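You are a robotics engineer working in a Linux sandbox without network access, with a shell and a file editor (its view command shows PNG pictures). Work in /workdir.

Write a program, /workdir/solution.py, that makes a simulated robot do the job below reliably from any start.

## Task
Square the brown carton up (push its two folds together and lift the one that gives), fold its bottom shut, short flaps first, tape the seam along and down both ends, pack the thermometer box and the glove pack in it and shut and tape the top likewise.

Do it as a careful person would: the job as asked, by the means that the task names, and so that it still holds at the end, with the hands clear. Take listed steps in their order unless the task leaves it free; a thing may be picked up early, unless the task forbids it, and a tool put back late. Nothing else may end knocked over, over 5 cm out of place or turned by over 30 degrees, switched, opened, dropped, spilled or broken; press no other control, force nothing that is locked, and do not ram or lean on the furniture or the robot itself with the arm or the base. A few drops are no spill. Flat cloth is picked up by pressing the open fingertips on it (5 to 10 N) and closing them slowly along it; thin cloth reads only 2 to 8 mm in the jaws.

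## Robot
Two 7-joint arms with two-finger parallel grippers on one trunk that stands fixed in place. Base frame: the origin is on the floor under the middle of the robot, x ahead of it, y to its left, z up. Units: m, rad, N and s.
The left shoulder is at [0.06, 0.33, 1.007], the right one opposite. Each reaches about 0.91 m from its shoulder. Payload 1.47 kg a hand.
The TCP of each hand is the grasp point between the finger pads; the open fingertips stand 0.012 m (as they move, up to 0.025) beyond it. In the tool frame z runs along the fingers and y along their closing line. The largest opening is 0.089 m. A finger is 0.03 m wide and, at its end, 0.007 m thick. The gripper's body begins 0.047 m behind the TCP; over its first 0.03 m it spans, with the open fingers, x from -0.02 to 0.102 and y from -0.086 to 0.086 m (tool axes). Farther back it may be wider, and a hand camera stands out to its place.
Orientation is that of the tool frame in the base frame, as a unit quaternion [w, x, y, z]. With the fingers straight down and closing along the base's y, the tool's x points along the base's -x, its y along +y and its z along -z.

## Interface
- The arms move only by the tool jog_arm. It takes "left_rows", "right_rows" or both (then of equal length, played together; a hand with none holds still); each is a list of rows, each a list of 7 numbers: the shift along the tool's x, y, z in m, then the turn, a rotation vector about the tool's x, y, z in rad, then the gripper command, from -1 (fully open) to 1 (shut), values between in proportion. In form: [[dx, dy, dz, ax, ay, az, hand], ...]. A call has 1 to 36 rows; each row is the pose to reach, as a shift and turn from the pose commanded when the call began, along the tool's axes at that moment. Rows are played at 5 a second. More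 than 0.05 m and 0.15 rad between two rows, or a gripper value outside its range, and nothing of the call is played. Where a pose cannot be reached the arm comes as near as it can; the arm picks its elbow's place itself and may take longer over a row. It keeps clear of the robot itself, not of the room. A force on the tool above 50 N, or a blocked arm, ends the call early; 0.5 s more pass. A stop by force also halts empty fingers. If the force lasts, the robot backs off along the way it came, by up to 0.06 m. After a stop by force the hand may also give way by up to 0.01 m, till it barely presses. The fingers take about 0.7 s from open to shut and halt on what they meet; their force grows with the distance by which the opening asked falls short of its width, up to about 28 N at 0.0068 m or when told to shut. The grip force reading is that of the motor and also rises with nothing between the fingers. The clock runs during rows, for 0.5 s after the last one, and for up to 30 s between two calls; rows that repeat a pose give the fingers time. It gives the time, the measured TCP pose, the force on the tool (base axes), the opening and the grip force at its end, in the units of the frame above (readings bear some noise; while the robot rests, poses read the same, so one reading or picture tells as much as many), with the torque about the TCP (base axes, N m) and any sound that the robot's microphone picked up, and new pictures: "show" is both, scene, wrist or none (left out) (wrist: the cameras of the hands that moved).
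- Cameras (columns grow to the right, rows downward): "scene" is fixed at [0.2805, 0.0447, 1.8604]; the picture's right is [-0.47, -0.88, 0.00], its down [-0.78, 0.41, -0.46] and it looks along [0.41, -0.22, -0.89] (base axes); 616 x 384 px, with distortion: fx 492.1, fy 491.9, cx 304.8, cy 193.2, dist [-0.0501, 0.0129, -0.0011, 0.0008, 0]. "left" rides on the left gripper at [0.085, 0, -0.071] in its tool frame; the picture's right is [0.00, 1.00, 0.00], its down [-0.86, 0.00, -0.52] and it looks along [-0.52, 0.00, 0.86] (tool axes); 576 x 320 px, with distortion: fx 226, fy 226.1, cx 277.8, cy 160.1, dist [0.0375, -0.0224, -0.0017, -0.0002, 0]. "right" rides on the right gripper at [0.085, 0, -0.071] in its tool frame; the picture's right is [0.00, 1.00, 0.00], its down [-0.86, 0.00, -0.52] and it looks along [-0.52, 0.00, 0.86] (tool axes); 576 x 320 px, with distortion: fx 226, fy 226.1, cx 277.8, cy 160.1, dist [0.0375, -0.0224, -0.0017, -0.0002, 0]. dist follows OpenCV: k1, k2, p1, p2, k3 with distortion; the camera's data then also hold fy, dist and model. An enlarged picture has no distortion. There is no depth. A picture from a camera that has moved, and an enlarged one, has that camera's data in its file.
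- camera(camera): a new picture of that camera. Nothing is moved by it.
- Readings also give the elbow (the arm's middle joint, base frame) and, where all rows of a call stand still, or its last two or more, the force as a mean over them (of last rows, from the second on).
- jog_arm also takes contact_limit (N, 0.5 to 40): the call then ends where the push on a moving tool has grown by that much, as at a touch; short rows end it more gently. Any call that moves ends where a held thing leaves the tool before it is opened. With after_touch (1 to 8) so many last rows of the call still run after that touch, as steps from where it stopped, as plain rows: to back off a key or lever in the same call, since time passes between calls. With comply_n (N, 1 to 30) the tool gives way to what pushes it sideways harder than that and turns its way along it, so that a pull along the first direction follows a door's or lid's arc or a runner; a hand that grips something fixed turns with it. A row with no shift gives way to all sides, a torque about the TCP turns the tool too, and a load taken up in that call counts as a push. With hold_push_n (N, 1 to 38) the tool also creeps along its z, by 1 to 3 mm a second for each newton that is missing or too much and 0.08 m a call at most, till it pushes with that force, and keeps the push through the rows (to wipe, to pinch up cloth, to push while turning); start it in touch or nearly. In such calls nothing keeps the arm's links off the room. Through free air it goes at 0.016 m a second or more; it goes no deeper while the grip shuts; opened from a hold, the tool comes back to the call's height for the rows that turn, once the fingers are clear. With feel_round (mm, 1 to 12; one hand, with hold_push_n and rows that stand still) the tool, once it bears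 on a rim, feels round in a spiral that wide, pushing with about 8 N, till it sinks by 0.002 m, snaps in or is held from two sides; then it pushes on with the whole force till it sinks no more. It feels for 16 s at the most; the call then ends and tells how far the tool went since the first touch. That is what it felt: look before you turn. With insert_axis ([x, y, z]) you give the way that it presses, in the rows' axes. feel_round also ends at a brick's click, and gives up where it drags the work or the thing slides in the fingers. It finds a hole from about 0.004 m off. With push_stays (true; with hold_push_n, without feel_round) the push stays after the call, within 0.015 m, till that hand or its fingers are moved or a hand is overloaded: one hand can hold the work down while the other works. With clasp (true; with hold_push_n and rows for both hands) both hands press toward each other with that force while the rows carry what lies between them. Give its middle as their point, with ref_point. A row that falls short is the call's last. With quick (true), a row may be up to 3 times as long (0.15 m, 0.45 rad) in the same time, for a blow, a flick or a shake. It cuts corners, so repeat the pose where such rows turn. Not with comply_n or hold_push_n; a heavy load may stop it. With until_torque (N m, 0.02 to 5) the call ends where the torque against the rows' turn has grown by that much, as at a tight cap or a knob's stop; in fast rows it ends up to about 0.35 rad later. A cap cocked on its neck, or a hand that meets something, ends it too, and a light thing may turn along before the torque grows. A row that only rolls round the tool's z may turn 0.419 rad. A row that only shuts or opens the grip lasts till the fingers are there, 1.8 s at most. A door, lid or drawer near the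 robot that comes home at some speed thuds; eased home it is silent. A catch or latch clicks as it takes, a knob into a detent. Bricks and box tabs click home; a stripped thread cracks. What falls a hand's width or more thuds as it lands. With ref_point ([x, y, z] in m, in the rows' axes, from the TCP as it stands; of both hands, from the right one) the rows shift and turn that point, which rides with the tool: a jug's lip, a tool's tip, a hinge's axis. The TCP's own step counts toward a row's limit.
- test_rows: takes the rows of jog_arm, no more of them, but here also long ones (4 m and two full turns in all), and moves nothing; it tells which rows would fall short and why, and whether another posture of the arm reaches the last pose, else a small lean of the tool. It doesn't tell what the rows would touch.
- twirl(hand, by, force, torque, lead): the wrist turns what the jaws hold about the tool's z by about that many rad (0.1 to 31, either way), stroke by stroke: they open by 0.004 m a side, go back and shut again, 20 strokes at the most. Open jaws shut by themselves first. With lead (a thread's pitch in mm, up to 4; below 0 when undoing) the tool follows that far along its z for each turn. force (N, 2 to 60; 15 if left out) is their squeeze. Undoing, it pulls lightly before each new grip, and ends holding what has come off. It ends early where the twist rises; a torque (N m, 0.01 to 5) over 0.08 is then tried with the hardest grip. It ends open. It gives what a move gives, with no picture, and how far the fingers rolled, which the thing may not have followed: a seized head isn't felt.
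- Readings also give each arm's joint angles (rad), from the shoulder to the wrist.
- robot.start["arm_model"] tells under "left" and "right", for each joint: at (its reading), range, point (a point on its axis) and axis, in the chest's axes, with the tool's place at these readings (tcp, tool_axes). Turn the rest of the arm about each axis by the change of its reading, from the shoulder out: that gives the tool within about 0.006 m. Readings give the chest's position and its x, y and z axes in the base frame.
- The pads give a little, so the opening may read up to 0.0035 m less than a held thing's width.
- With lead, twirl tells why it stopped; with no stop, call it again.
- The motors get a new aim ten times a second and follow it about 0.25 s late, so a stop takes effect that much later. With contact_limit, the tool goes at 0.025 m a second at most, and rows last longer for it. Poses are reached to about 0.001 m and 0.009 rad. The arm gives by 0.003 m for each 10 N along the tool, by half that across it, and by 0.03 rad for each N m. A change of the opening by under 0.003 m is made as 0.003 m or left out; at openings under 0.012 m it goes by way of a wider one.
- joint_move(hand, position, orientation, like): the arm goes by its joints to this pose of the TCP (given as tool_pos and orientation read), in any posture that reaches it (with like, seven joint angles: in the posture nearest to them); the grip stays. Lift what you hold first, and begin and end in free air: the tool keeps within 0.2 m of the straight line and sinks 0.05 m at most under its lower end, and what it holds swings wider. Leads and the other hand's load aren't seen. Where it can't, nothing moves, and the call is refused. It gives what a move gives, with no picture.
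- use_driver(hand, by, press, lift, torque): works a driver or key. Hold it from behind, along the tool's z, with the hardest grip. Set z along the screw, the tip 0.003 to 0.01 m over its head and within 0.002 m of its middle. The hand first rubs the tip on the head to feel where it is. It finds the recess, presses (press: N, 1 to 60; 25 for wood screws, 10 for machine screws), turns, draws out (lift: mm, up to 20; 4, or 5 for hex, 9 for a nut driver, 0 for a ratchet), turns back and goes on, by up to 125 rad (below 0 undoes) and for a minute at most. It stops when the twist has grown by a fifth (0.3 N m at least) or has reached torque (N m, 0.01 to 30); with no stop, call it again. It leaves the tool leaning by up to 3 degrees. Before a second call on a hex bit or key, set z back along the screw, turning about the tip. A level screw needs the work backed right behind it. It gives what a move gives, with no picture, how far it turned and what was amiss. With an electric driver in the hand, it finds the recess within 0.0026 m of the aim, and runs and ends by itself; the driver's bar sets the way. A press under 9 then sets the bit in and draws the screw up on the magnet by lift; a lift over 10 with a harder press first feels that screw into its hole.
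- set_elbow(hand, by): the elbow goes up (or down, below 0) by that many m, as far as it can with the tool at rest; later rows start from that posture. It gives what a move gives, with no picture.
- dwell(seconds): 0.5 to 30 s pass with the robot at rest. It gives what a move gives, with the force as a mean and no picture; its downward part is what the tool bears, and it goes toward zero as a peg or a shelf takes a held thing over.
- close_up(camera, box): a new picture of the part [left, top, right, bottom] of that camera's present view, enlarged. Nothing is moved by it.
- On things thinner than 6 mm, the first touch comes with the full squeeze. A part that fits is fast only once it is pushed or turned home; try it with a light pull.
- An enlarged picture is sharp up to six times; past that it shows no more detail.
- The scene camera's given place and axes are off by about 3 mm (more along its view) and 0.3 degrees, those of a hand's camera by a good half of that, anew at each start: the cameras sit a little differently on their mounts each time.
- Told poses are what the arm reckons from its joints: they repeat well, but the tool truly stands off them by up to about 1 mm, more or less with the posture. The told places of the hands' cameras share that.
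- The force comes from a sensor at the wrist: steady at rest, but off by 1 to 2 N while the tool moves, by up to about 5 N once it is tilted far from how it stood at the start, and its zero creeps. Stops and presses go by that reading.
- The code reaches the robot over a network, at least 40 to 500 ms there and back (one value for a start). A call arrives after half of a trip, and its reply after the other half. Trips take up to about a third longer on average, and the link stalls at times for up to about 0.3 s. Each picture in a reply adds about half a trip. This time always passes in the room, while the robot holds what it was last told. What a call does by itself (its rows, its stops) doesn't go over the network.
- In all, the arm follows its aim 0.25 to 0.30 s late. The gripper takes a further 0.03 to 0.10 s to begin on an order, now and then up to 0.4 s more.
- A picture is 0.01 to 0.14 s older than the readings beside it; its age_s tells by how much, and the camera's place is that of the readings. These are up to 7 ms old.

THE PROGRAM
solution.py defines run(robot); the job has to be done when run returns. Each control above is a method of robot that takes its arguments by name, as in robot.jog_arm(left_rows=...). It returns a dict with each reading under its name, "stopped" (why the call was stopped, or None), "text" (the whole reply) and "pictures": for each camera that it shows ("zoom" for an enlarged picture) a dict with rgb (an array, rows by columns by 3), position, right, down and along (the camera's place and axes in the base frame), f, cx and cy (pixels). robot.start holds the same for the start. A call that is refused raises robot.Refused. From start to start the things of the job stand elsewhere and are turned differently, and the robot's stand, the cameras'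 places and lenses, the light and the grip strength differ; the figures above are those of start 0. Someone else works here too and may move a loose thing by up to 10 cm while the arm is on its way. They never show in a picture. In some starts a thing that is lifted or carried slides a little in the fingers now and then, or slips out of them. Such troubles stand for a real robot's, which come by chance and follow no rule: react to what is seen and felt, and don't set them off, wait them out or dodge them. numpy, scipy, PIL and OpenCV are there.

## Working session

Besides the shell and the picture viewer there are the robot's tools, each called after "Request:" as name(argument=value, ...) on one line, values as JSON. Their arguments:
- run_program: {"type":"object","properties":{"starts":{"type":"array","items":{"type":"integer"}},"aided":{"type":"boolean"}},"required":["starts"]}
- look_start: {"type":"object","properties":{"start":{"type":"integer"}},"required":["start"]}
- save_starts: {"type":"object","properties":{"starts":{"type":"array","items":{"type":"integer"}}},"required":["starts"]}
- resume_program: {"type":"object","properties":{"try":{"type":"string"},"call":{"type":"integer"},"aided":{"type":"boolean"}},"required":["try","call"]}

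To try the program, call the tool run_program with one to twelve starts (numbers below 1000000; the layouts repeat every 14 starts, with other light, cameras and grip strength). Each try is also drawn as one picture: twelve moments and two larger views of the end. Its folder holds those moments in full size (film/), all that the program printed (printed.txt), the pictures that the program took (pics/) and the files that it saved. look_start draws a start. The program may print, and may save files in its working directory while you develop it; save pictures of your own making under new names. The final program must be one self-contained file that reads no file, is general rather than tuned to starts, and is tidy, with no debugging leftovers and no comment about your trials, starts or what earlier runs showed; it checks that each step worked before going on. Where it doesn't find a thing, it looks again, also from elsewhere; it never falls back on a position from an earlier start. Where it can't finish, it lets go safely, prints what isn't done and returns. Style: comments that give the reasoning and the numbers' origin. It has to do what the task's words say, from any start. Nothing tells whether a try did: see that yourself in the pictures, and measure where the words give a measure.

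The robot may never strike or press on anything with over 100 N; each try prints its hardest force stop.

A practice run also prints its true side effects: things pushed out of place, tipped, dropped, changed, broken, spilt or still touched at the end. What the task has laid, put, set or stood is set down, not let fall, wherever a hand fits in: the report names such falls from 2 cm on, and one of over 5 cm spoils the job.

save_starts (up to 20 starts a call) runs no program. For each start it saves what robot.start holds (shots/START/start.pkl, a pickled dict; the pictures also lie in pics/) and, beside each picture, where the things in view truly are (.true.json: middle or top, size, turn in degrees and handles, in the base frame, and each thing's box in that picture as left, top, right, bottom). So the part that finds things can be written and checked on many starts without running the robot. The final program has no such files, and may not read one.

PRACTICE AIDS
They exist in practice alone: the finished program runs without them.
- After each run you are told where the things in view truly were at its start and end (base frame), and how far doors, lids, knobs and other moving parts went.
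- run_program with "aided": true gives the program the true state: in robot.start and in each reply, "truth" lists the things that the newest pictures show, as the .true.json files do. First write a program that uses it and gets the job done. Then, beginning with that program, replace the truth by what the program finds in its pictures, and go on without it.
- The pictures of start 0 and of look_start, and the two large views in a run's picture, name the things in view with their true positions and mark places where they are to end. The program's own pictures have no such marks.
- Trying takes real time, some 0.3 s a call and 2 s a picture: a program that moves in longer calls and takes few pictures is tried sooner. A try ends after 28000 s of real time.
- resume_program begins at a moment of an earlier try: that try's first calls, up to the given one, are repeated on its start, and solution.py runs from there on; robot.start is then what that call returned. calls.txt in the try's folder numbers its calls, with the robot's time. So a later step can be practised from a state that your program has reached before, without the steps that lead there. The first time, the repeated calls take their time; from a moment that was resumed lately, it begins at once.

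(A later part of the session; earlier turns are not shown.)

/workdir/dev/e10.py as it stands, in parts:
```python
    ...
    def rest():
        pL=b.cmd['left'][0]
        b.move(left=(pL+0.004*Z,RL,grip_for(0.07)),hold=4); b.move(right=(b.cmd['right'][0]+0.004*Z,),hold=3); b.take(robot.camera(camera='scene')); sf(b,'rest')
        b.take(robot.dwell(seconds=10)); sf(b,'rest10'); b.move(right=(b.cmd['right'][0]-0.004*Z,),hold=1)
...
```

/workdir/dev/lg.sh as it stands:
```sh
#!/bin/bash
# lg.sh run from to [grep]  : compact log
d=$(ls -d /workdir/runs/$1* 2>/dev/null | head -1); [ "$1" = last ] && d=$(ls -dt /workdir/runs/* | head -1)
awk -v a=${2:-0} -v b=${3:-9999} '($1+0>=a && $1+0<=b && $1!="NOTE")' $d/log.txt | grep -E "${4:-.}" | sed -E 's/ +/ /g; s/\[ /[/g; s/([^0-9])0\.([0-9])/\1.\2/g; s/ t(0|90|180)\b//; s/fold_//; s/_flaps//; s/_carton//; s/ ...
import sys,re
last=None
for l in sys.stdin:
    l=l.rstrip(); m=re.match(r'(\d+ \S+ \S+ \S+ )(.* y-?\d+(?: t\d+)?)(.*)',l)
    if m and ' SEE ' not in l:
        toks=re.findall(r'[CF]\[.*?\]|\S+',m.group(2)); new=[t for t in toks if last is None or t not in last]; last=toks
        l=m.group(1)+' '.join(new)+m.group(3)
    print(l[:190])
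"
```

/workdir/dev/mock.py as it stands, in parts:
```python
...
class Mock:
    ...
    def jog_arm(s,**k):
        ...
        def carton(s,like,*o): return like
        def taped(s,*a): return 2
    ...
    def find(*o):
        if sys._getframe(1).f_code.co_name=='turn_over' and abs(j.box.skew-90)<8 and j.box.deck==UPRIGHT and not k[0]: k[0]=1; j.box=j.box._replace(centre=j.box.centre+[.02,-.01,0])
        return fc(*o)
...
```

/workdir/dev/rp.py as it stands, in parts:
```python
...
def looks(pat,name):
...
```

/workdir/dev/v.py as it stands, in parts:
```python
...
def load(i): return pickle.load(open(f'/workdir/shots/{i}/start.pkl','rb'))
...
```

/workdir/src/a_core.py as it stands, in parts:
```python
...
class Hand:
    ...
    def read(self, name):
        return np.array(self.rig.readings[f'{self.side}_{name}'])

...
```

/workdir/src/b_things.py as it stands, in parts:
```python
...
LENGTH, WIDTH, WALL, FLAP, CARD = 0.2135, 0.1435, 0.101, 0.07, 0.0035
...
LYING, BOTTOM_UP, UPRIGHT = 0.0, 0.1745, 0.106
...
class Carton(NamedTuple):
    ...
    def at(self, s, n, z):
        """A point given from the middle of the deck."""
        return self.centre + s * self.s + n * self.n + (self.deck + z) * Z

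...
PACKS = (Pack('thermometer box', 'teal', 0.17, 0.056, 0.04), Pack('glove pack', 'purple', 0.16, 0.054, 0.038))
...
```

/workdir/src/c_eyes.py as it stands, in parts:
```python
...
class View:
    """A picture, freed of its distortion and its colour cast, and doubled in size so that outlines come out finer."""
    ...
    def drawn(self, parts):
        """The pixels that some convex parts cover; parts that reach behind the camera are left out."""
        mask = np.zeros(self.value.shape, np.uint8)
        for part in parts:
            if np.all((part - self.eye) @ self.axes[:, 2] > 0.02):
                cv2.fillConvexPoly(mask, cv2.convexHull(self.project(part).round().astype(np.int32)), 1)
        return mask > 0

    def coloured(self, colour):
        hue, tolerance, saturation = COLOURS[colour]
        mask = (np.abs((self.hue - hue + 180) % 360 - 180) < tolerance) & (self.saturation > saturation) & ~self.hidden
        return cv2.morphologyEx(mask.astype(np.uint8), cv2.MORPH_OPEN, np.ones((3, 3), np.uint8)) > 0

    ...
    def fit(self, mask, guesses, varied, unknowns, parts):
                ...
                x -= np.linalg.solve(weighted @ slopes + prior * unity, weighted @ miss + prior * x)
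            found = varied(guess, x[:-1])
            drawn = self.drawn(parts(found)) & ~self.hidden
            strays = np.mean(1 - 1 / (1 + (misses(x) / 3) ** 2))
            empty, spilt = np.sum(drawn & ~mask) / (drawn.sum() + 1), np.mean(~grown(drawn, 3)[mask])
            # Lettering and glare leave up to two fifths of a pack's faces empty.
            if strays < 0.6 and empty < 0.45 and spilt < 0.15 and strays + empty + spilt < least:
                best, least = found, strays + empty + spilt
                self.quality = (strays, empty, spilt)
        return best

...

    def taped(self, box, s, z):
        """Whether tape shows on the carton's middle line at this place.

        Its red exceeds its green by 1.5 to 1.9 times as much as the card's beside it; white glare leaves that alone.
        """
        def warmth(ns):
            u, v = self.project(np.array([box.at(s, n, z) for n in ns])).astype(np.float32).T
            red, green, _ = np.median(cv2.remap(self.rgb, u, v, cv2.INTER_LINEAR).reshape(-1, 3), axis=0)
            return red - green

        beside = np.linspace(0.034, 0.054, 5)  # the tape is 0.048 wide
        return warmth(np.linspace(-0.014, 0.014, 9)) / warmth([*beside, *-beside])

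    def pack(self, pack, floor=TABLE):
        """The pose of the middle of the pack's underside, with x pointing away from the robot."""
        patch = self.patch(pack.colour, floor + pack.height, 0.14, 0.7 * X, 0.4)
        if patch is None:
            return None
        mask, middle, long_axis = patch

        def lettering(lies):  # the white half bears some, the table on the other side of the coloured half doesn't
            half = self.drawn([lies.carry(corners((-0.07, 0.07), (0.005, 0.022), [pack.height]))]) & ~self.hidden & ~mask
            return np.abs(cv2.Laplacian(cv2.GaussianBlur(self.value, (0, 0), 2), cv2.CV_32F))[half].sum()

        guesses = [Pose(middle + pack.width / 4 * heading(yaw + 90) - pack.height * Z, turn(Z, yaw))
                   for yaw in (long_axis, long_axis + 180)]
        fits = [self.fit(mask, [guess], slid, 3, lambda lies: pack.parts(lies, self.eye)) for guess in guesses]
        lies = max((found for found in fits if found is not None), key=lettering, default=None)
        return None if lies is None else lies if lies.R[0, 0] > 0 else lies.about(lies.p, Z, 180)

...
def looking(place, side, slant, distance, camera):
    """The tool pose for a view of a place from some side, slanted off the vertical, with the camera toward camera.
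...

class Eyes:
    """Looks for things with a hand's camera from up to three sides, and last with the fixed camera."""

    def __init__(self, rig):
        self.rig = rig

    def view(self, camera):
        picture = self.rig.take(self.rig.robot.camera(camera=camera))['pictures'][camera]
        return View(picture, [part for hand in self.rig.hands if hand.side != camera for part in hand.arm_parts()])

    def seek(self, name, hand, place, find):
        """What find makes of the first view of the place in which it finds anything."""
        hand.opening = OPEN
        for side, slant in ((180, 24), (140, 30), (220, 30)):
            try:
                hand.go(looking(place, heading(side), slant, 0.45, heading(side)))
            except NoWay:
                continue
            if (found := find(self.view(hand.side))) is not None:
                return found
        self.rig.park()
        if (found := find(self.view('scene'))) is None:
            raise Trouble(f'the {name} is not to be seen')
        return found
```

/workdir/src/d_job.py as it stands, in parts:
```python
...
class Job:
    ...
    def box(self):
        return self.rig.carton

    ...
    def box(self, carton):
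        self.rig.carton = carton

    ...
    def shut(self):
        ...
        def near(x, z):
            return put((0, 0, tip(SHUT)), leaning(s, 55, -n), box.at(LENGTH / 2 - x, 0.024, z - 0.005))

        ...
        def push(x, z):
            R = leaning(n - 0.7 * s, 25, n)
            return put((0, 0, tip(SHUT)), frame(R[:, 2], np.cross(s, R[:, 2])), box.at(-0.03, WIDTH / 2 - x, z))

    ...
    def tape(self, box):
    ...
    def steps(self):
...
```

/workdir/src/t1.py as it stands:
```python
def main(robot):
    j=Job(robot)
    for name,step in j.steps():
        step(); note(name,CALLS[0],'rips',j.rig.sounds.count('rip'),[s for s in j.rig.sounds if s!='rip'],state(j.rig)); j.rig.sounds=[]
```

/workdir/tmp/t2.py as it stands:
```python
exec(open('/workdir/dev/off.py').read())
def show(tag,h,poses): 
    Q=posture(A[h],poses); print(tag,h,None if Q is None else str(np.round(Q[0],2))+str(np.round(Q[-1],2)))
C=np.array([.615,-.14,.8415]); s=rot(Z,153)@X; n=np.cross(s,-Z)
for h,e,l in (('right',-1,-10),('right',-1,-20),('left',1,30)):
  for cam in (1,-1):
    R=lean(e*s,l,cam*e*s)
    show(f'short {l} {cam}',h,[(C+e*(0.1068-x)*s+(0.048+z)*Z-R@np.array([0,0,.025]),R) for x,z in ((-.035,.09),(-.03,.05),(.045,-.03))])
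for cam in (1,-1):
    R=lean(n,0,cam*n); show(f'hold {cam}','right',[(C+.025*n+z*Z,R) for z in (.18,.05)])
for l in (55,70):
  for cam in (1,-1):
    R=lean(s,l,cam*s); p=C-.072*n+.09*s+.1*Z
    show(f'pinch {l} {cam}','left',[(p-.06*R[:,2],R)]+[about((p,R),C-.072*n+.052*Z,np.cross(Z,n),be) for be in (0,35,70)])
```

```bash
cd /workdir; cat runs/053_start3/printed.txt | cut -c1-230; dev/lg.sh 053_start3 225 300
```

```text
DONE square the carton up 108 0 [] sk84 C[ 0.598 -0.186  0.841] y154 t90
HOLD -0.003
TAPE [2.  2.  2.  2.  2.1 1.5 1.5] [1.5 1.1 1. ]
TAPE [2.  2.1 2.1 2.  2.  1.9 2.1] [2.1 1.2 1. ]
DONE shut and tape its bottom 207 13 ['snap'] bB90 fB90 lB90 rB90 sk88 C[ 0.601 -0.18   0.841] y157 t90
DONE turn it over 232 0 [] bB90 fB90 lB90 rB90 sk88 C[ 0.603 -0.181  0.772] y-23 t90
DONE pack the thermometer box 262 0 [] bB90 bT-24 fB90 fT-22 lB90 rB90 sk88 C[ 0.602 -0.179  0.772] y-23 t90
DONE pack the glove pack 297 0 [] bB90 bT-24 fB90 fT-22 lB90 rB90 sk88 C[ 0.606 -0.193  0.772] y-19 t90
HOLD -0.003
TAPE [2.  2.  2.1 2.  2.  1.7 1.6] [1.3 1.5 1.5]
TAPE [2.  2.  2.  2.  2.  2.2 2.4] [2.2 2.  1.9]
DONE shut and tape its top 413 14 ['snap', 'snap'] bT90 lT90 sk88 C[ 0.608 -0.187  0.772] y-25 t90
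225 flip:1109 [0,0,0]0 [0,0,0]20 bB90 fB90 lB90 rB90 sk88 C[.603 -.181 .772] y-23
226 flip:1110 [0,0,0]0 [0,0,-1]20 
227 find:762 [0,0,0]0 [0,0,0]20 
228 find:763 [0,0,-1]0 [0,-1,0]89 
229 find:763 [0,0,-1]0 [-1,1,-1]89 
230 find:763 [0,0,0]0 [-1,1,-1]89 
231 find:763 [0,0,0]0 [1,0,0]89 
232 SEE 17 right carton [.604 -.181] y157.2 sk90 [1, -1, 0, -1] | bB90 fB90 lB90 rB90 sk88 C[.603 -.181 .772] y-23 q [.09 .03 0. ]
233 spread:1124 [0,0,0]0 [1,0,0]0 
234 spread:1124 [0,0,-1]0 [1,0,0]0 
235 spread:1124 [0,0,-1]0 [0,0,0]0 
236 spread:1125 [0,0,-1]0 [1,0,0]0 
237 spread:1126 [0,5,4]0 [1,-6,3]0 bT-53 fT-49 C[.603 -.18 .772]
238 spread:1127 [0,0,0]0 [1,0,0]0 bT-24 fT-22 C[.603 -.179 .772]
239 find:762 [0,0,0]0 [0,0,-1]0 
240 find:763 [0,0,-1]0 [0,0,0]89 
241 find:763 [1,0,-1]0 [1,0,-1]89 
242 SEE 18 right carton [.603 -.18 ] y157.0 sk91 [-24, -1, -24, -1] | bB90 bT-24 fB90 fT-22 lB90 rB90 sk88 C[.603 -.179 .772] y-23 q [.06 .03 0. ]
243 put_in:1134 [1,0,-1]0 [1,0,-1]89 
244 take:986 [1,0,-1]89 [1,0,0]89 
245 take:986 [1,0,-1]89 [1,0,0]89 fB90 fT-22 lB90
246 SEE 19 left pack [.715 -.01 .72 ] y.4 | [.723 -.008 .74 ] 0. q [.15 .31 .04]
247 take:990 [1,0,0]78 [1,0,-1]89 
248 take:990 [1,0,-1]78 [1,-1,-1]89 bB90 rB90
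249 SEE 20 left pack [.722 -.009 .72 ] y.6 | [.723 -.008 .74 ] 0. q [.36 .24 0. ]
250 take:999 [1,0,-1]78 [1,-1,-1]89 
251 take:1000 [1,0,-1]78 [1,0,-1]89 
252 take:1001 [1,0,-1]55 [1,0,-1]89 
253 put_in:1144 [1,0,-2]55 [1,0,-1]89 
254 put_in:1145 [1,0,-2]55 [1,0,-1]89 bT-24
255 put_in:1147 [0,0,0]55 [2,0,-1]89 
256 put_in:1149 [0,0,3]55 [1,0,0]89 C[.603 -.18 .772]
257 put_in:1150 [-1,0,2]60 [1,0,0]89 bT-34 fT-31 C[.602 -.179 .772]
258 put_in:1151 [0,0,1]62 [1,0,-1]89 bT-24 fT-22
259 put_in:1152 [0,0,2]20 [1,0,0]89 
260 put_in:1153 [0,0,2]20 [2,0,0]89 
261 put_in:1154 [0,0,2]89 [2,0,0]89 
262 SEE 21 left pack [.608 -.183 .727] y-22.2 | [.609 -.183 .747] -23. q [.28 .32 0. ]
263 find:762 [0,0,2]89 [1,0,-1]89 
264 find:763 [0,0,2]89 [1,0,0]89 bB90 fB90 fT-22 lB90 rB90
265 SEE 22 right carton [.603 -.18 ] y157.0 sk91 [-24, -2, -25, -1] | bB90 bT-24 fB90 fT-22 lB90 rB90 sk88 C[.602 -.179 .772] y-23 q [.05 .02 0. ]
266 put_in:1134 [0,0,2]89 [1,0,0]89 
267 take:986 [0,0,2]89 [1,0,-1]89 fB90 fT-22 lB90
268 SEE 23 left pack [.624 .108 .72 ] y.6 | [.624 .112 .739] 0. q [.03 .12 0. ]
269 take:990 [0,0,2]78 [1,0,-1]89 
270 take:990 [0,0,2]78 [1,0,0]89 F[.628 -.112 .772]
271 SEE 24 left pack [.625 .111 .72 ] y.5 | [.624 .112 .739] 0. q [.35 .26 0. ]
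272 take:999 [0,0,2]78 [1,0,0]89 bB90 rB90
273 take:1000 [0,0,2]78 [1,0,0]89 
274 take:1001 [0,0,2]0 [1,0,0]89 
275 take:1005 [0,0,1]78 [1,0,0]89 
276 take:1006 [0,0,2]78 [1,0,0]89 bT-24
277 take:990 [0,0,2]78 [1,0,0]89 
278 SEE 25 left pack None q [9. 9. 9.]
279 take:993 [0,0,2]89 [1,0,-1]89 
280 take:993 [0,0,2]89 [1,0,-1]89 C[.602 -.179 .772]
281 SEE 26 left pack [.587 .022 .72 ] y.3 | [.588 .025 .739] 0. q [.11 .29 0. ]
282 take:990 [0,0,2]78 [1,0,0]89 
283 take:990 [0,0,2]78 [1,0,0]89 bB90 rB90
284 SEE 27 left pack [.587 .024 .72 ] y-.0 | [.588 .025 .739] 0. q [.41 .28 0. ]
285 take:999 [0,0,2]78 [1,1,0]89 fT-21 C[.607 -.201 .772] y-18
286 take:1000 [0,0,2]78 [1,1,0]89 
287 take:1001 [0,0,2]53 [1,0,0]89 
288 put_in:1144 [0,0,1]53 [1,1,0]89 
289 put_in:1145 [0,0,1]53 [1,0,0]89 bT-24
290 put_in:1147 [0,1,1]53 [1,0,0]89 fT-26
291 put_in:1149 [-2,1,5]53 [1,0,0]89 fT-30 lT-4 C[.607 -.2 .773] t89
292 put_in:1150 [-1,0,1]60 [1,0,0]89 fT-26 lT-2 C[.606 -.193 .772] y-19
293 put_in:1151 [0,0,1]60 [1,0,0]89 fT-22
294 put_in:1152 [0,0,1]20 [1,0,0]89 
295 put_in:1153 [0,0,1]20 [1,0,0]89 
296 put_in:1154 [0,0,1]89 [1,0,0]89 
297 SEE 28 left pack [.607 -.18 .767] y-22.8 | [.608 -.179 .786] -23. q [.4 .3 0. ]
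298 find:762 [-1,0,1]89 [2,0,0]89 
299 find:763 [-1,0,1]89 [1,0,0]89 bB90 fB90 fT-22 lB90 rB90
300 SEE 29 right carton [.607 -.193] y161.4 sk92 [-23, -2, -25, -1] | bB90 bT-24 fB90 fT-22 lB90 rB90 sk88 C[.606 -.193 .772] y-19 q [.05 .03 0. ]
```

```bash
cd /workdir; for s in 053_start3 053_start5 053_start1; do echo $s; dev/lg.sh $s 1 999 'short|left_flap:95[0-9]' | cut -c1-100 | grep -E '94[0-9]|95[5-9]' | head -14; done; python3 - <<'E'
import json,glob,numpy as np
for k in range(14):
    f=glob.glob(f'/workdir/shots/{k}/pics/*scene*.true.json')+glob.glob(f'/workdir/shots/{k}/*scene*.true.json')
    if not f: continue
    T=json.load(open(f[0])); T=T if isinstance(T,list) else T.get('things',T)
    print(k,[(t['name'][:12],np.round(t['centre'][:2],2).tolist(),t['yaw']) for t in T if any(w in t['name'] for w in('therm','glove'))])
E
```

```text
053_start3
053_start5
053_start1
0 [('thermometer ', [0.76, 0.0], -21.0), ('glove pack', [0.74, 0.1], 0.0)]
1 [('thermometer ', [0.79, -0.03], 3.0), ('glove pack', [0.74, 0.07], -7.0)]
2 [('thermometer ', [0.75, 0.04], -5.0), ('glove pack', [0.7, 0.14], -2.0)]
3 [('thermometer ', [0.72, -0.01], 2.0), ('glove pack', [0.62, 0.11], 0.0)]
4 [('thermometer ', [0.65, 0.01], 4.0), ('glove pack', [0.72, 0.1], 6.0)]
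5 [('thermometer ', [0.73, 0.01], -6.0), ('glove pack', [0.66, 0.15], -27.0)]
6 [('thermometer ', [0.67, 0.04], -2.0), ('glove pack', [0.68, 0.15], 1.0)]
7 [('thermometer ', [0.73, 0.04], 4.0), ('glove pack', [0.64, 0.14], -11.0)]
8 [('thermometer ', [0.79, 0.02], 9.0), ('glove pack', [0.71, 0.13], -3.0)]
9 [('thermometer ', [0.76, 0.02], -20.0), ('glove pack', [0.67, 0.14], -11.0)]
10 [('thermometer ', [0.72, 0.02], 9.0), ('glove pack', [0.6, 0.13], 18.0)]
11 [('thermometer ', [0.63, 0.02], -16.0), ('glove pack', [0.76, 0.15], -15.0)]
12 [('thermometer ', [0.72, -0.02], -2.0), ('glove pack', [0.61, 0.13], 5.0)]
13 [('thermometer ', [0.78, -0.02], -6.0), ('glove pack', [0.73, 0.12], -26.0)]
```

```bash
cd /workdir; for s in 053_start3 053_start5 053_start1; do echo $s; dev/lg.sh $s 1 999 'fold_short|fold_left' | cut -c1-110 | awk 'NR>=4 && NR<=20' | grep -v '\[0,0,0\].*\[0,0,0\]'; done
```

```text
053_start3
114 short:926 [0,0,-1]0 [0,0,1]89 
115 short:928 [4,1,4]0 [-3,0,4]89 lB35 rB38 sk86 C[.599 -.186 .841]
116 short:930 [1,0,14]0 [-2,0,4]89 bB-3 lB36 rB76 sk87 C[.598 -.186 .841]
117 short:931 [0,0,4]0 [-2,0,4]89 lB93 rB93 C[.596 -.185 .841]
118 short:933 [0,0,0]0 [-1,0,5]89 
119 left_flap:944 [0,0,0]40 [-1,0,5]89 
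120 left_flap:944 [0,0,0]40 [0,1,5]89 lB94 C[.594 -.185 .841]
124 left_flap:946 [4,0,4]4 [-1,0,4]89 bT-2 fB67 rB94 sk88 C[.596 -.184 .842] t91
125 left_flap:948 [1,1,3]4 [0,0,0]89 lB89 rB87 C[.599 -.182 .842] y155
126 left_flap:950 [1,0,4]4 [0,0,0]0 C[.598 -.182 .842]
319 short:924 [-1,0,1]25 [2,0,0]89 bB90 bT-24 fB90 fT-22 lB90 rB90 C[.606 -.191 .772] y-25
320 short:925 [0,0,1]0 [1,1,0]89 
321 short:925 [0,0,1]0 [2,0,-1]89 
322 short:926 [0,0,1]0 [2,0,-1]89 
323 short:928 [3,0,4]0 [-3,1,4]89 lT34 rT38
324 short:930 [-2,0,8]0 [-2,1,4]89 lT80 rT39
325 short:931 [-2,1,4]0 [-2,0,4]89 lT92 rT92 C[.604 -.19 .772] y-26
053_start5
113 short:926 [0,0,0]0 [0,0,-1]89 
114 short:928 [3,1,4]0 [-3,0,5]89 lB35 rB37 sk87 C[.626 -.186 .841]
115 short:930 [-2,0,9]0 [-2,0,5]89 rB85 C[.626 -.186 .842]
116 short:931 [-1,0,4]0 [-2,1,5]89 lB95 rB94 C[.624 -.186 .842]
117 short:933 [0,0,0]0 [-1,1,5]89 C[.624 -.185 .841]
118 left_flap:944 [0,0,0]40 [-1,1,5]89 
119 left_flap:944 [0,0,0]40 [0,0,4]89 C[.624 -.186 .841]
123 left_flap:946 [2,0,4]4 [0,1,5]89 fB67 lB96 sk88 C[.624 -.186 .842] t91
124 left_flap:948 [2,1,4]4 [0,0,0]89 lB89 rB87 C[.623 -.188 .843]
125 left_flap:950 [2,0,5]4 [0,0,0]0 
286 short:924 [0,0,1]89 [4,1,-3]89 bB90 bT-24 fB90 fT-22 lB90 rB90 sk87 C[.628 -.184 .772] y-23
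287 short:925 [0,0,1]0 [4,1,-3]89 
288 short:925 [0,0,1]0 [4,2,-3]89 
289 short:926 [0,0,1]0 [4,2,-3]89 
290 short:928 [3,0,4]0 [-3,1,4]89 lT34 rT40 C[.626 -.184 .772] y-24
291 short:930 [-2,1,9]0 [-2,1,5]89 lT81
292 short:931 [-2,0,5]0 [-2,1,4]89 lT93 rT93 C[.625 -.184 .772]
053_start1
94 short:926 [1,2,-2]0 [0,0,0]89 
95 short:928 [3,1,4]0 [-3,0,5]89 lB34 rB38 sk88 C[.596 -.186 .841]
96 short:930 [-2,1,6]0 [-3,0,5]89 rB92
97 short:931 [0,0,6]0 [-2,0,3]89 lB94 rB95 C[.594 -.186 .841]
98 short:933 [0,0,0]0 [-1,0,4]89 lB93 rB93
99 left_flap:944 [1,0,0]40 [-1,0,4]89 
100 left_flap:944 [0,0,-1]40 [-1,0,4]89 lB94
104 left_flap:946 [2,-1,2]4 [-1,1,4]89 fB68 sk87 C[.594 -.188 .842] y155 t91
105 left_flap:948 [2,0,2]4 [0,0,0]89 lB89 rB87
106 left_flap:950 [2,0,3]4 [0,0,0]0 
```

```bash
cd /workdir; cat dev/v.py | head -20; cat > tmp/q1.py <<'E'
exec(open('/workdir/dev/rp.py').read())
for tag,cam,mk,a,k,T in looks('052,053','carton'):
    like=a[0]
    if cam!='right' or like.deck==LYING or (like.deck==BOTTOM_UP and like.flaps[0]<60): continue
    v=mk()
    if abs(v.eye[2]-1.22)>0.08: continue
    b=v.carton(like)
    if b is None: print(tag,'none'); continue
    bu=b._replace(deck=BOTTOM_UP)
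    r=[v.taped(bu,s,0) for s in np.linspace(-.09,.09,7)]
    mouth=v.drawn([np.array([b.at(s*LENGTH/2,n*WIDTH/2,0) for s in(-1,1) for n in(-1,1)])])
    print(tag,like.deck,np.round(like.flaps).astype(int),np.round(r,2),[int((v.coloured(p.colour)&mouth).sum()) for p in PACKS],[t['tilt'] for t in T if t['name']=='brown carton'],[round(t['centre'][2],2) for t in T if t['name']=='brown carton'])
E
python3 tmp/q1.py
```

```text
import pickle, json, glob, time, sys
for f in ('a_core','b_things','c_eyes'): exec(open(f'/workdir/src/{f}.py').read())
np.set_printoptions(precision=3, suppress=True, linewidth=170)
def load(i): return pickle.load(open(f'/workdir/shots/{i}/start.pkl','rb'))
def lp(path):
    d=json.load(open(path[:-4]+'.json')); d={k:(np.array(v) if isinstance(v,list) else v) for k,v in d.items()}
    d['rgb']=cv2.imread(path)[:,:,::-1].copy(); return d
def tr(i,cam='scene'):
    d=json.load(open(f'/workdir/shots/{i}/pics/000_{cam}.true.json')); return {t['name']:t for t in (d if isinstance(d,list) else d.get('things',d))}
def yaw_of(P): return np.degrees(np.arctan2(P.R[1,0],P.R[0,0]))
def show(v,parts=(),colour=None):
    im=(np.clip(cv2.cvtColor(cv2.merge([v.hue,v.saturation,v.value]),cv2.COLOR_HSV2BGR),0,1)*255).astype(np.uint8)
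    if colour: m=v.coloured(colour); im[m&grown(~m,1)]=(0,255,255)
    im[v.hidden&grown(~v.hidden,1)]=(255,0,0)
    d=v.drawn(parts); im[d&grown(~d,1)]=(0,255,0); return im
def sheet(ims,cols,sc=0.5):
    ims=[cv2.resize(i,None,fx=sc,fy=sc,interpolation=cv2.INTER_AREA) for i in ims]; H=max(i.shape[0] for i in ims); W=max(i.shape[1] for i in ims)
    out=np.zeros((H*-(-len(ims)//cols),W*cols,3),np.uint8)
    for k,i in enumerate(ims): out[k//cols*H:k//cols*H+i.shape[0],k%cols*W:k%cols*W+i.shape[1]]=i
    cv2.imwrite('/workdir/tmp/a.png',out)
052_start4:13 0.1745 [90 90 90 90] [2.13 2.13 2.02 2.03 1.95 1.77 1.46] [0, 0] [90] [0.84]
052_start4:16 0.1745 [88 91 90 91] [2.12 2.11 2.02 2.02 1.89 1.7  1.47] [0, 0] [90] [0.84]
052_start4:17 0.106 [0 0 0 0] [1.18 1.04 0.93 0.72 1.01 1.13 1.2 ] [0, 0] [90] [0.77]
052_start4:18 0.106 [ 5  4 -2  3] [1.18 1.11 0.97 0.7  1.02 0.99 1.02] [0, 0] [90] [0.77]
052_start4:19 0.106 [-20   0 -20   0] [1.   0.99 1.03 0.72 0.91 1.   0.99] [0, 0] [90] [0.77]
052_start4:23 0.106 [-15   3 -29   3] [ 1.14  0.93  1.22 -1.77 -2.41 -4.42  1.21] [4760, 0] [90] [0.77]
052_start4:27 0.106 [-39   3 -14   2] [0.98 1.06 0.88 0.53 0.73 0.66 0.77] [0, 4922] [90] [0.77]
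052_start4:31 0.106 [90 90 90 90] [0.86 2.26 1.94 1.77 1.7  1.59 1.67] [0, 0] [90] [0.77]
053_start1:15 0.1745 [90 90 90 90] [2.06 1.99 2.03 1.98 1.87 1.7  1.49] [0, 0] [90] [0.84]
053_start1:18 0.1745 [83 90 90 90] [2.04 1.98 2.   1.97 1.87 1.72 1.42] [0, 0] [90] [0.84]
053_start1:19 0.106 [ 3 -2  0  3] [2.07 1.99 2.06 2.01 2.01 1.92 1.81] [0, 0] [90] [0.84]
053_start1:20 0.106 [-20   0 -20   0] [2.07 2.05 2.   1.98 1.94 1.92 1.9 ] [0, 0] [90] [0.84]
053_start11:12 0.1745 [90 90 90 90] [2.   1.94 1.97 1.95 1.93 1.78 1.65] [0, 0] [90] [0.84]
053_start11:15 0.1745 [84 90 90 90] [2.01 1.95 1.98 2.02 1.89 1.78 1.61] [0, 0] [90] [0.84]
053_start11:16 0.106 [-20   0 -20   0] [1.97 2.01 1.99 1.99 1.96 1.92 1.89] [0, 0] [90] [0.84]
053_start3:13 0.1745 [90 90 90 90] [2.08 2.02 1.98 1.87 1.88 1.66 1.42] [0, 0] [90] [0.84]
053_start3:16 0.1745 [82 90 90 90] [2.06 1.98 2.   1.97 1.83 1.61 1.3 ] [0, 0] [90] [0.84]
053_start3:17 0.106 [0 0 0 0] [1.11 1.12 0.94 0.88 1.18 1.22 1.19] [0, 0] [90] [0.77]
053_start3:18 0.106 [-20   0 -20   0] [1.04 0.94 1.03 0.75 1.12 1.16 1.24] [0, 0] [90] [0.77]
053_start3:22 0.106 [-24  -1 -24  -1] [0.96 1.04 0.84 4.54 1.26 1.39 1.2 ] [4682, 0] [90] [0.77]
053_start3:29 0.106 [-24  -2 -25  -1] [ 0.99  1.04  1.05 -0.27 -0.13  0.42  0.15] [2439, 4852] [90] [0.77]
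053_start3:30 0.106 [-23  -2 -25  -1] [ 0.92  1.06  0.78 -2.73  0.46  3.01 -0.5 ] [2973, 5059] [90] [0.77]
053_start3:34 0.106 [90 90 90 90] [0.42 0.5  1.9  1.93 1.77 1.56 1.57] [0, 0] [90] [0.77]
053_start5:13 0.1745 [90 90 90 90] [2.09 1.96 2.   2.   1.9  1.65 1.32] [0, 0] [90] [0.84]
053_start5:16 0.1745 [83 90 90 90] [2.05 1.99 2.   1.96 1.8  1.76 1.38] [0, 0] [90] [0.84]
053_start5:17 0.106 [0 0 0 0] [1.12 1.31 1.07 0.83 1.27 1.15 1.21] [0, 0] [90] [0.77]
053_start5:18 0.106 [-20   0 -20   0] [1.02 0.93 0.88 0.7  1.06 1.01 1.06] [0, 0] [90] [0.77]
053_start5:22 0.106 [-23  -1 -23  -2] [ 1.04  1.04  0.87 -5.86  2.08  3.34  1.62] [4593, 0] [90] [0.77]
053_start5:26 0.106 [-23  -2 -23  -2] [ 0.99  1.08  0.81 -0.05 -0.03 -0.57  0.16] [0, 4971] [90] [0.77]
053_start5:30 0.106 [90 90 90 90] [-0.04  1.46  1.91  1.88  1.81  1.73  1.72] [0, 0] [90] [0.77]
```

```bash
cd /workdir/src; mkdir -p old; mv old_*.py stub.py t1.py t2.py old/; cp a_core.py c_eyes.py d_job.py old/; cat > a_core.py <<'E'
"""Squares a flat carton up, shuts and tapes its bottom, packs two things in it, and shuts and tapes its top.

The job is a list of steps. Each step first looks at the carton and tells whether its aim is reached; if not, it does
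the next thing toward it and is called again. So a thing that was moved, a grip that slipped and a flap that sprang
back are all met in the same way: the hands let go, look, and go on from what is there.

Lengths are in m and forces in N. Angles are in degrees, except those of the joints and of Pose.apart.
"""
import itertools
import math
import re
from typing import NamedTuple

import cv2
import numpy as np
from scipy.ndimage import binary_fill_holes
from scipy.spatial.transform import Rotation

X, Y, Z = np.eye(3)
TABLE = 0.72  # height of the table top
OPEN, SHUT = 0.0887, 0.0  # openings of the jaws
CAMERA = np.array([0.085, 0, -0.071])  # a hand's camera, in the tool frame


class Trouble(Exception):
    """Something did not work."""


class NoWay(Trouble):
    """A hand cannot get to a place."""


# ------------------------------------------------------------------------------------------------------------
# Geometry
# ------------------------------------------------------------------------------------------------------------

def sin(degrees):
    return math.sin(math.radians(degrees))


def cos(degrees):
    return math.cos(math.radians(degrees))


def unit(v):
    return np.asarray(v, float) / np.linalg.norm(v)


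def turn(axis, degrees):
    return Rotation.from_rotvec(unit(axis) * np.radians(degrees)).as_matrix()


def rotvec(R):
    return cv2.Rodrigues(R)[0].ravel()


def heading(degrees):
    return np.array([cos(degrees), sin(degrees), 0.0])


def frame(z, x):
    """Axes with the given z, and with their x as near to the given x as can be."""
    z = unit(z)
    x = unit(x - z * (z @ x))
    return np.column_stack([x, np.cross(z, x), z])


def leaning(toward, degrees, camera):
    """Tool axes with the fingers down, the wrist leaning toward one side and the camera (tool x) toward another."""
    return frame(-Z * cos(degrees) - unit(toward) * sin(degrees), camera)


def corners(xs, ys, zs):
    return np.array([(x, y, z) for x in xs for y in ys for z in zs], float)


class Pose(NamedTuple):
    """A place p with axes, which are the columns of R. Adding a vector shifts it."""
    p: np.ndarray
    R: np.ndarray

    def __add__(self, shift):
        return Pose(self.p + shift, self.R)

    def __sub__(self, shift):
        return Pose(self.p - shift, self.R)

    def back(self, distance):
        """Drawn back along its z, which for a tool runs along the fingers."""
        return self - distance * self.R[:, 2]

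    def about(self, centre, axis, degrees):
        Q = turn(axis, degrees)
        return Pose(centre + Q @ (self.p - centre), Q @ self.R)

    def toward(self, other, share):
        return Pose(self.p + share * (other.p - self.p),
                    self.R @ cv2.Rodrigues(share * rotvec(self.R.T @ other.R))[0])

    def apart(self, other):
        """The distance and the angle (rad) to another pose."""
        return np.linalg.norm(other.p - self.p), np.linalg.norm(rotvec(self.R.T @ other.R))

    def carry(self, points):
        """Points that are given in this pose's frame."""
        return self.p + np.asarray(points) @ self.R.T

    def holding(self, inner):
        """A pose that is given in this pose's frame."""
        return Pose(self.carry(inner.p), self.R @ inner.R)


def put(point, R, on):
    """The tool pose with axes R that brings the tool's own point to the place on."""
    return Pose(on - R @ np.asarray(point, float), R)


# ------------------------------------------------------------------------------------------------------------
# The robot
# ------------------------------------------------------------------------------------------------------------

EDGE = 0.016  # from a finger's middle to its edge, along the tool's x; a leaning finger touches with that edge


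def tip(opening):
    """How far the fingertips stand beyond the TCP. The fingers swing on links, so they reach farther when shut."""
    return float(np.interp(opening, [0, 0.03, 0.045, 0.06, 0.075, OPEN], [0.0245, 0.0245, 0.023, 0.0208, 0.017, 0.012]))


def hand_parts(opening):
    """Convex parts in the tool frame that hold the hand: its body, camera, plug and wrist, and both fingers."""
    half, end = opening / 2, tip(opening)
    knuckle = 0.064 + 0.25 * opening  # 0.086 when open
    finger = ((half, end), (half + 0.007, end), (half + 0.034, end - 0.06), (knuckle, -0.065), (0, -0.075), (half, -0.03))
    return [corners((-0.037, 0.037), (-0.05, 0.05), (-0.075, -0.155)),
            corners((0.08, 0.115), (-0.02, 0.02), (-0.07, -0.10)),
            corners((-0.057, -0.03), (-0.017, 0.017), (-0.083, -0.118)),
            corners((-0.04, 0.04), (-0.04, 0.04), (-0.155, -0.29)),
            *(np.array([(x, side * y, z) for x in (-EDGE, EDGE) for y, z in finger]) for side in (-1, 1))]


class Chain:
    """An arm's kinematics. They serve to begin each stroke in a posture in which no joint will run into its limit."""

    NATURAL = np.array([0, 0.3, 0, 1.3, 0, 1.0, 0])  # elbow and wrist bent, the rolls in the middle of their ranges

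    def __init__(self, start, side):
        model = start['arm_model'][side]
        self.chest = Pose(np.array(start['chest position']), np.array(start['chest axes']).T)
        self.at, self.points = np.array(model['at']), np.array(model['point'])
        self.low, self.high = np.array(model['range']).T
        self.axes = np.array([unit(a) for a in model['axis']])
        self.tool = Pose(np.array(model['tcp']), Rotation.from_matrix(np.array(model['tool_axes']).T).as_matrix())

    def forward(self, q):
        """The tool's pose at the joint angles q, and each joint's point and axis."""
        shift, R = self.chest
        points, axes = np.empty((7, 3)), np.empty((7, 3))
        for i, angle in enumerate(q - self.at):
            points[i], axes[i] = R @ self.points[i] + shift, R @ self.axes[i]
            R = R @ cv2.Rodrigues(self.axes[i] * angle)[0]
            shift = points[i] - R @ self.points[i]
        return Pose(R @ self.tool.p + shift, R @ self.tool.R), points, axes

    def solve(self, pose, q, rounds=60):
        """Joint angles near q that give the pose and keep 0.1 rad off their limits, or None (damped least squares)."""
        low, high = self.low + 0.1, self.high - 0.1
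        q = np.clip(q, low, high)
        for _ in range(rounds):
            now, points, axes = self.forward(q)
            miss = np.r_[pose.p - now.p, 0.25 * rotvec(pose.R @ now.R.T)]  # a turn counts at the hand's length
            if miss @ miss < 1e-8:
                return q
            J = np.vstack([np.cross(axes, now.p - points).T, 0.25 * axes.T])
            for _ in range(2):
                step = J.T @ np.linalg.solve(J @ J.T + 1e-4 * np.eye(6), miss)
                stuck = ((q <= low) & (step < 0)) | ((q >= high) & (step > 0))
                if not stuck.any():
                    break
                J[:, stuck] = 0
            q = np.clip(q + step * min(1, 0.4 / (np.abs(step).max() + 1e-9)), low, high)
        return None

    def follow(self, q, poses):
        """The joint angles at each pose if the tool goes straight through them from q without a jump, else None."""
        postures, last = [], self.forward(q)[0]
        for pose in poses:
            distance, angle = last.apart(pose)
            count = int(max(distance / 0.05, angle / 0.2)) + 1
            for k in range(1, count + 1):
                new = self.solve(last.toward(pose, k / count), q, 25)
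                if new is None or np.abs(new - q).max() > 0.8:
                    return None
                q = new
            postures.append(q)
            last = pose
        return np.array(postures)

    def posture(self, poses):
        """The most natural joint angles at the first pose from which the other poses can be followed."""
        seeds = self.NATURAL + np.random.default_rng(0).normal(size=(20, 7)) * [0.5, 0.3, 0.5, 0.4, 1.2, 0.6, 1.5]
        best, lowest = None, np.inf
        for seed in seeds:
            q = self.solve(poses[0], seed)
            path = None if q is None else self.follow(q, poses)
            if path is not None:
                cost = np.mean(((path - self.NATURAL) * [1, 1, 1, 0.5, 0.5, 0.5, 0.4]) ** 2)
                if cost < lowest:
                    best, lowest = q, cost
        if best is None:
            raise NoWay('a place is out of reach')
        return best


class Hand:
    """One arm. aim is the pose last commanded; the tool stands off it by as much as the arm gives to a push."""

    def __init__(self, rig, side):
        self.rig, self.side = rig, side
        self.chain = Chain(rig.robot.start, side)
        self.aim, self.opening = self.pose, self.width
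        self.zero = np.zeros(3)
        self.holds, self.held_width = None, 0.0  # the name and width of what is between the fingers
        self.way_back = []  # poses by which a thing that is carried gets back to the table
        # High, beside the trunk and short of the table: out of the other arm's way and of the cameras' views.
        self.home = Pose(np.array([0.36, 0.42 if side == 'left' else -0.42, 1.08]), frame(-Z, -X))

    def read(self, name):
        return np.array(self.rig.readings[f'{self.side}_{name}'])

    @property
    def pose(self):
        w, x, y, z = self.read('orientation')
        return Pose(self.read('tool_pos'), Rotation.from_quat([x, y, z, w]).as_matrix())

    @property
    def width(self):
        return float(self.read('grip_width'))

    @property
    def joints(self):
        return self.read('joint angles')

    @property
    def force(self):
        return self.read('wrist_force') - self.zero

    def tare(self):
        """The force sensor's zero creeps and changes with the tilt, so it is taken anew before each touch."""
        self.zero = self.read('wrist_force')

    def arm_parts(self):
        """Convex parts that hold the whole arm, whose links are up to 0.12 thick."""
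        joints, thick = self.chain.forward(self.joints)[1], corners(*[(-0.06, 0.06)] * 3)
        return ([np.vstack([a + thick, b + thick]) for a, b in zip(joints, joints[1:])] +
                [self.pose.carry(part) for part in hand_parts(self.width)])

    def points(self, pose):
        """The corners of the hand if it stood at the pose."""
        return pose.carry(np.vstack(hand_parts(self.opening)))

    def move(self, *poses, **options):
        return self.rig.move({self: poses}, **options)

    def jaws(self, opening):
        self.opening, self.holds = opening, None
        self.move(self.aim, rest=3)  # four rows last 0.8 s; the fingers take 0.7 s

    def grip(self, name, width, tolerance):
        """Shuts the jaws; tells whether they have halted on something of that width."""
        self.jaws(SHUT)
        if abs(self.width - width) < tolerance:
            self.holds, self.held_width = name, self.width
        return self.holds is not None

    def touch(self, goal, force=3.0):
        """Goes slowly toward the goal; tells whether it has met something on the way."""
        return self.move(goal, step=0.003, contact_limit=force)

    def press(self, way, force, stiffness=1500.0):
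        """Advances till the tool pushes along way with that force; stiffness (N/m) is that of arm and work together."""
        start = self.aim
        for _ in range(9):
            missing = force + self.force @ way
            if abs(missing) < 0.12 * force:
                return
            goal = self.aim + way * np.clip(missing / stiffness, -0.008, 0.008)
            if (goal.p - start.p) @ way > 0.03:
                raise Trouble(f'the {self.side} hand finds nothing firm to press on')
            self.move(goal, step=0.003, rest=2)

    def rise(self):
        """Goes straight up till the hand is clear of the things on the table, and sets the jaws."""
        height = next((up for up in np.arange(0, 0.2, 0.01) if self.rig.free(self.points(self.aim + up * Z))), 0.2)
        if height or abs(self.width - self.opening) > 0.005:
            self.move(self.aim + height * Z, rest=2)

    def go(self, *poses):
        """Travels by the joints to the first pose, in a posture from which the others can be followed."""
        goal = self.chain.posture(poses)
        self.rise()
        for vias in self.detours(goal):
            stops = [self.joints, *vias, goal]
            way = [a + share * (b - a) for a, b in zip(stops, stops[1:]) for share in np.linspace(0.08, 0.92, 12)]
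            if all(self.rig.free(self.points(self.chain.forward(q)[0])) for q in way):
                try:
                    for q in vias:
                        self.joint_move(self.chain.forward(q)[0], q)
                    return self.joint_move(poses[0], goal)
                except self.rig.robot.Refused:  # the robot sees that this way meets itself
                    continue
        raise NoWay(f'the {self.side} hand has no free way')

    def detours(self, goal):
        """Lists of postures to pass on the way to the goal: none, then ever higher and nearer ones, then home."""
        yield []
        here, there = self.chain.forward(self.joints)[0], self.chain.forward(goal)[0]
        for shift in (0.08 * Z, 0.16 * Z - 0.05 * X, 0.2 * Z - 0.15 * X):
            vias = []
            for share in (0.33, 0.67):
                q = self.joints + share * (goal - self.joints)
                vias.append(self.chain.solve(Pose(here.toward(there, share).p + shift, self.chain.forward(q)[0].R), q))
            if all(q is not None for q in vias):
                yield vias
        yield [self.chain.posture([self.home])]

    def joint_move(self, pose, like):
        x, y, z, w = Rotation.from_matrix(pose.R).as_quat().tolist()
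        reply = self.rig.take(self.rig.robot.joint_move(hand=self.side, position=pose.p.tolist(),
                                                        orientation=[w, x, y, z], like=like.tolist()))
        self.aim = self.pose if reply['stopped'] else pose
        if reply['stopped']:
            raise Trouble(reply['stopped'])

    def park(self):
        if np.linalg.norm(self.aim.p - self.home.p) > 0.02:
            self.go(self.home)

    def swing(self, *poses):
        """Carries a load straight to the first pose, for a posture from which the others can be followed.

        Through a large turn the tool goes as the joints would take it, since the shortest turn may meet their limits.
        """
        way = []
        if self.aim.apart(poses[0])[1] > 1:
            start, goal = self.joints, self.chain.posture(poses)
            way = [Pose(self.aim.toward(poses[0], share).p, self.chain.forward(start + share * (goal - start))[0].R)
                   for share in np.linspace(0, 1, 13)[1:-1]]
        self.move(*way, poses[0])


class Rig:
    """Both arms, the newest readings, and the carton as it was last seen or left."""

    def __init__(self, robot):
        self.robot, self.readings = robot, dict(robot.start)
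        self.carton = None
        self.hands = self.left, self.right = Hand(self, 'left'), Hand(self, 'right')

    def take(self, reply):
        self.readings.update(reply)
        return reply

    def tare(self):
        for hand in self.hands:
            hand.tare()

    def free(self, points):
        """Whether the points are clear of the carton, of the low things (0.06) and of those at the table's back."""
        x, _, z = points.T
        if np.any((x > 0.44) & (z < TABLE + 0.065)) or np.any((x > 0.9) & (z < TABLE + 0.3)):
            return False
        return self.carton is None or not self.carton.near(points, 0.015)

    def move(self, goals, step=0.04, rest=0, **options):
        """Moves the hands together, straight through their lists of poses; tells whether a contact limit ended it.

        A row lasts 0.2 s and goes step at most; rest more rows stand still, so that the force is read at rest.
        """
        rows = {hand: [] for hand in goals}
        last = {hand: hand.aim for hand in goals}
        for k in range(max(map(len, goals.values()))):
            ahead = {hand: poses[min(k, len(poses) - 1)] for hand, poses in goals.items()}
            spans = [last[hand].apart(ahead[hand]) for hand in goals]
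            count = max(1, *(math.ceil(max(distance / step, angle / min(0.12, 12 * step))) for distance, angle in spans))
            for hand in goals:
                rows[hand] += [last[hand].toward(ahead[hand], i / count) for i in range(1, count + 1)]
            last = ahead
        return self.play({hand: rows[hand] + [last[hand]] * rest for hand in goals}, options)

    def approach(self, goals, force=8):
        """Moves slowly into a place that ought to be free, and backs out if it is not."""
        starts = {hand: [hand.aim] for hand in goals}
        if self.move(goals, step=0.005, rest=2, contact_limit=force):
            self.move(starts, step=0.02)
            raise Trouble('something is in the way')

    def play(self, rows, options):
        """Plays lists of poses of equal length, 36 to a call."""
        while any(rows.values()):
            reply = self.take(self.robot.jog_arm(**options, **{
                f'{hand.side}_rows': [[*(hand.aim.R.T @ (pose.p - hand.aim.p)).tolist(),
                                       *rotvec(hand.aim.R.T @ pose.R).tolist(),
                                       max(-1.0, 1 - 2 * hand.opening / OPEN)] for pose in poses[:36]]
                for hand, poses in rows.items()}))
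            stop, played = reply['stopped'] or '', 36
            short = [key for key in reply if key.startswith(('left hand', 'right hand'))]  # rows that fell short
            # A stop makes both hands aim at where they are, which would end the press of one that is not moving.
            pressing = {hand: [hand.aim] for hand in self.hands
                        if stop and hand not in rows and hand.aim.apart(hand.pose)[0] > 0.002}
            for hand in self.hands:
                if stop or any(key.startswith(hand.side) for key in short):
                    hand.aim = hand.pose
                elif hand in rows:
                    hand.aim = rows[hand][:36][-1]
            if pressing:
                self.move(pressing, rest=1)
            self.check_loads()
            if short:
                raise NoWay(f'{short[0]}: {reply[short[0]]}')
            if 'left the tool' in stop:  # also said of empty fingers that come away from what they pressed on
                played = int(re.search(r'row (\d+)', stop).group(1)) if 'row ' in stop else 36
            elif stop and 'contact_limit' in options:
                return True
            elif stop:
                raise Trouble(stop)
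            rows = {hand: poses[played:] for hand, poses in rows.items()}
        return False

    def check_loads(self):
        """The jaws go on shutting when what they held is gone."""
        for hand in self.hands:
            if hand.holds and hand.width < 0.4 * hand.held_width:
                name, hand.holds = hand.holds, None
                raise Trouble(f'the {name} has slipped out of the {hand.side} hand')
E
python3 - <<'E'
import re
p='/workdir/src/c_eyes.py'; s=open(p).read()
s=s.replace("                self.quality = (strays, empty, spilt)\n","")
old=s[s.index("    def taped(self, box, s, z):"):s.index("        def warmth(ns):")]
s=s.replace(old,'''    def tape(self, box, s, z):
        """How much more the red exceeds the green on the carton's middle line, at this place, than beside it.

        That is about 1 on bare card and 2 on the brown tape, and white glare leaves it alone.
        """
''')
s=s.replace('''    def pack(self, pack, floor=TABLE):
        """The pose of the middle of the pack's underside, with x pointing away from the robot."""
        patch = self.patch(pack.colour, floor + pack.height, 0.14, 0.7 * X, 0.4)''','''    def packed(self, box, pack):
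        """Whether the pack's colour shows in the carton's mouth, on an eighth or more of the 4800 pixels of its top."""
        mouth = [box.at(s * LENGTH / 2, n * WIDTH / 2, 0) for s in (-1, 1) for n in (-1, 1)]
        return np.sum(self.coloured(pack.colour) & self.drawn([np.array(mouth)])) > 600

    def pack(self, pack):
        """The pose of the middle of the pack's underside, with x pointing away from the robot."""
        patch = self.patch(pack.colour, TABLE + pack.height, 0.14, 0.7 * X, 0.4)''')
old=s[s.index("class Eyes:"):]
s=s.replace(old,'''class Eyes:
    """The cameras. latest is the view that was taken last."""

    def __init__(self, rig):
        self.rig, self.latest = rig, None

    def view(self, camera):
        picture = self.rig.take(self.rig.robot.camera(camera=camera))['pictures'][camera]
        self.latest = View(picture, [part for hand in self.rig.hands if hand.side != camera for part in hand.arm_parts()])
        return self.latest

    def seek(self, name, hand, place, find):
        """What find makes of the first view of the place in which it finds anything.

        The hand looks from up to three sides, from 0.45 away, where its camera sees a metre of the table.
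        Then the fixed camera, which is coarser, has its turn.
        """
        hand.opening = OPEN
        for side, slant in ((180, 24), (140, 30), (220, 30)):
            try:
                hand.go(looking(place, heading(side), slant, 0.45, heading(side)))
            except NoWay:
                continue
            if (found := find(self.view(hand.side))) is not None:
                return found
        hand.park()
        if (found := find(self.view('scene'))) is None:
            raise Trouble(f'the {name} is not to be seen')
        return found
''')
open(p,'w').write(s)
E
```

```text
(no output)
```

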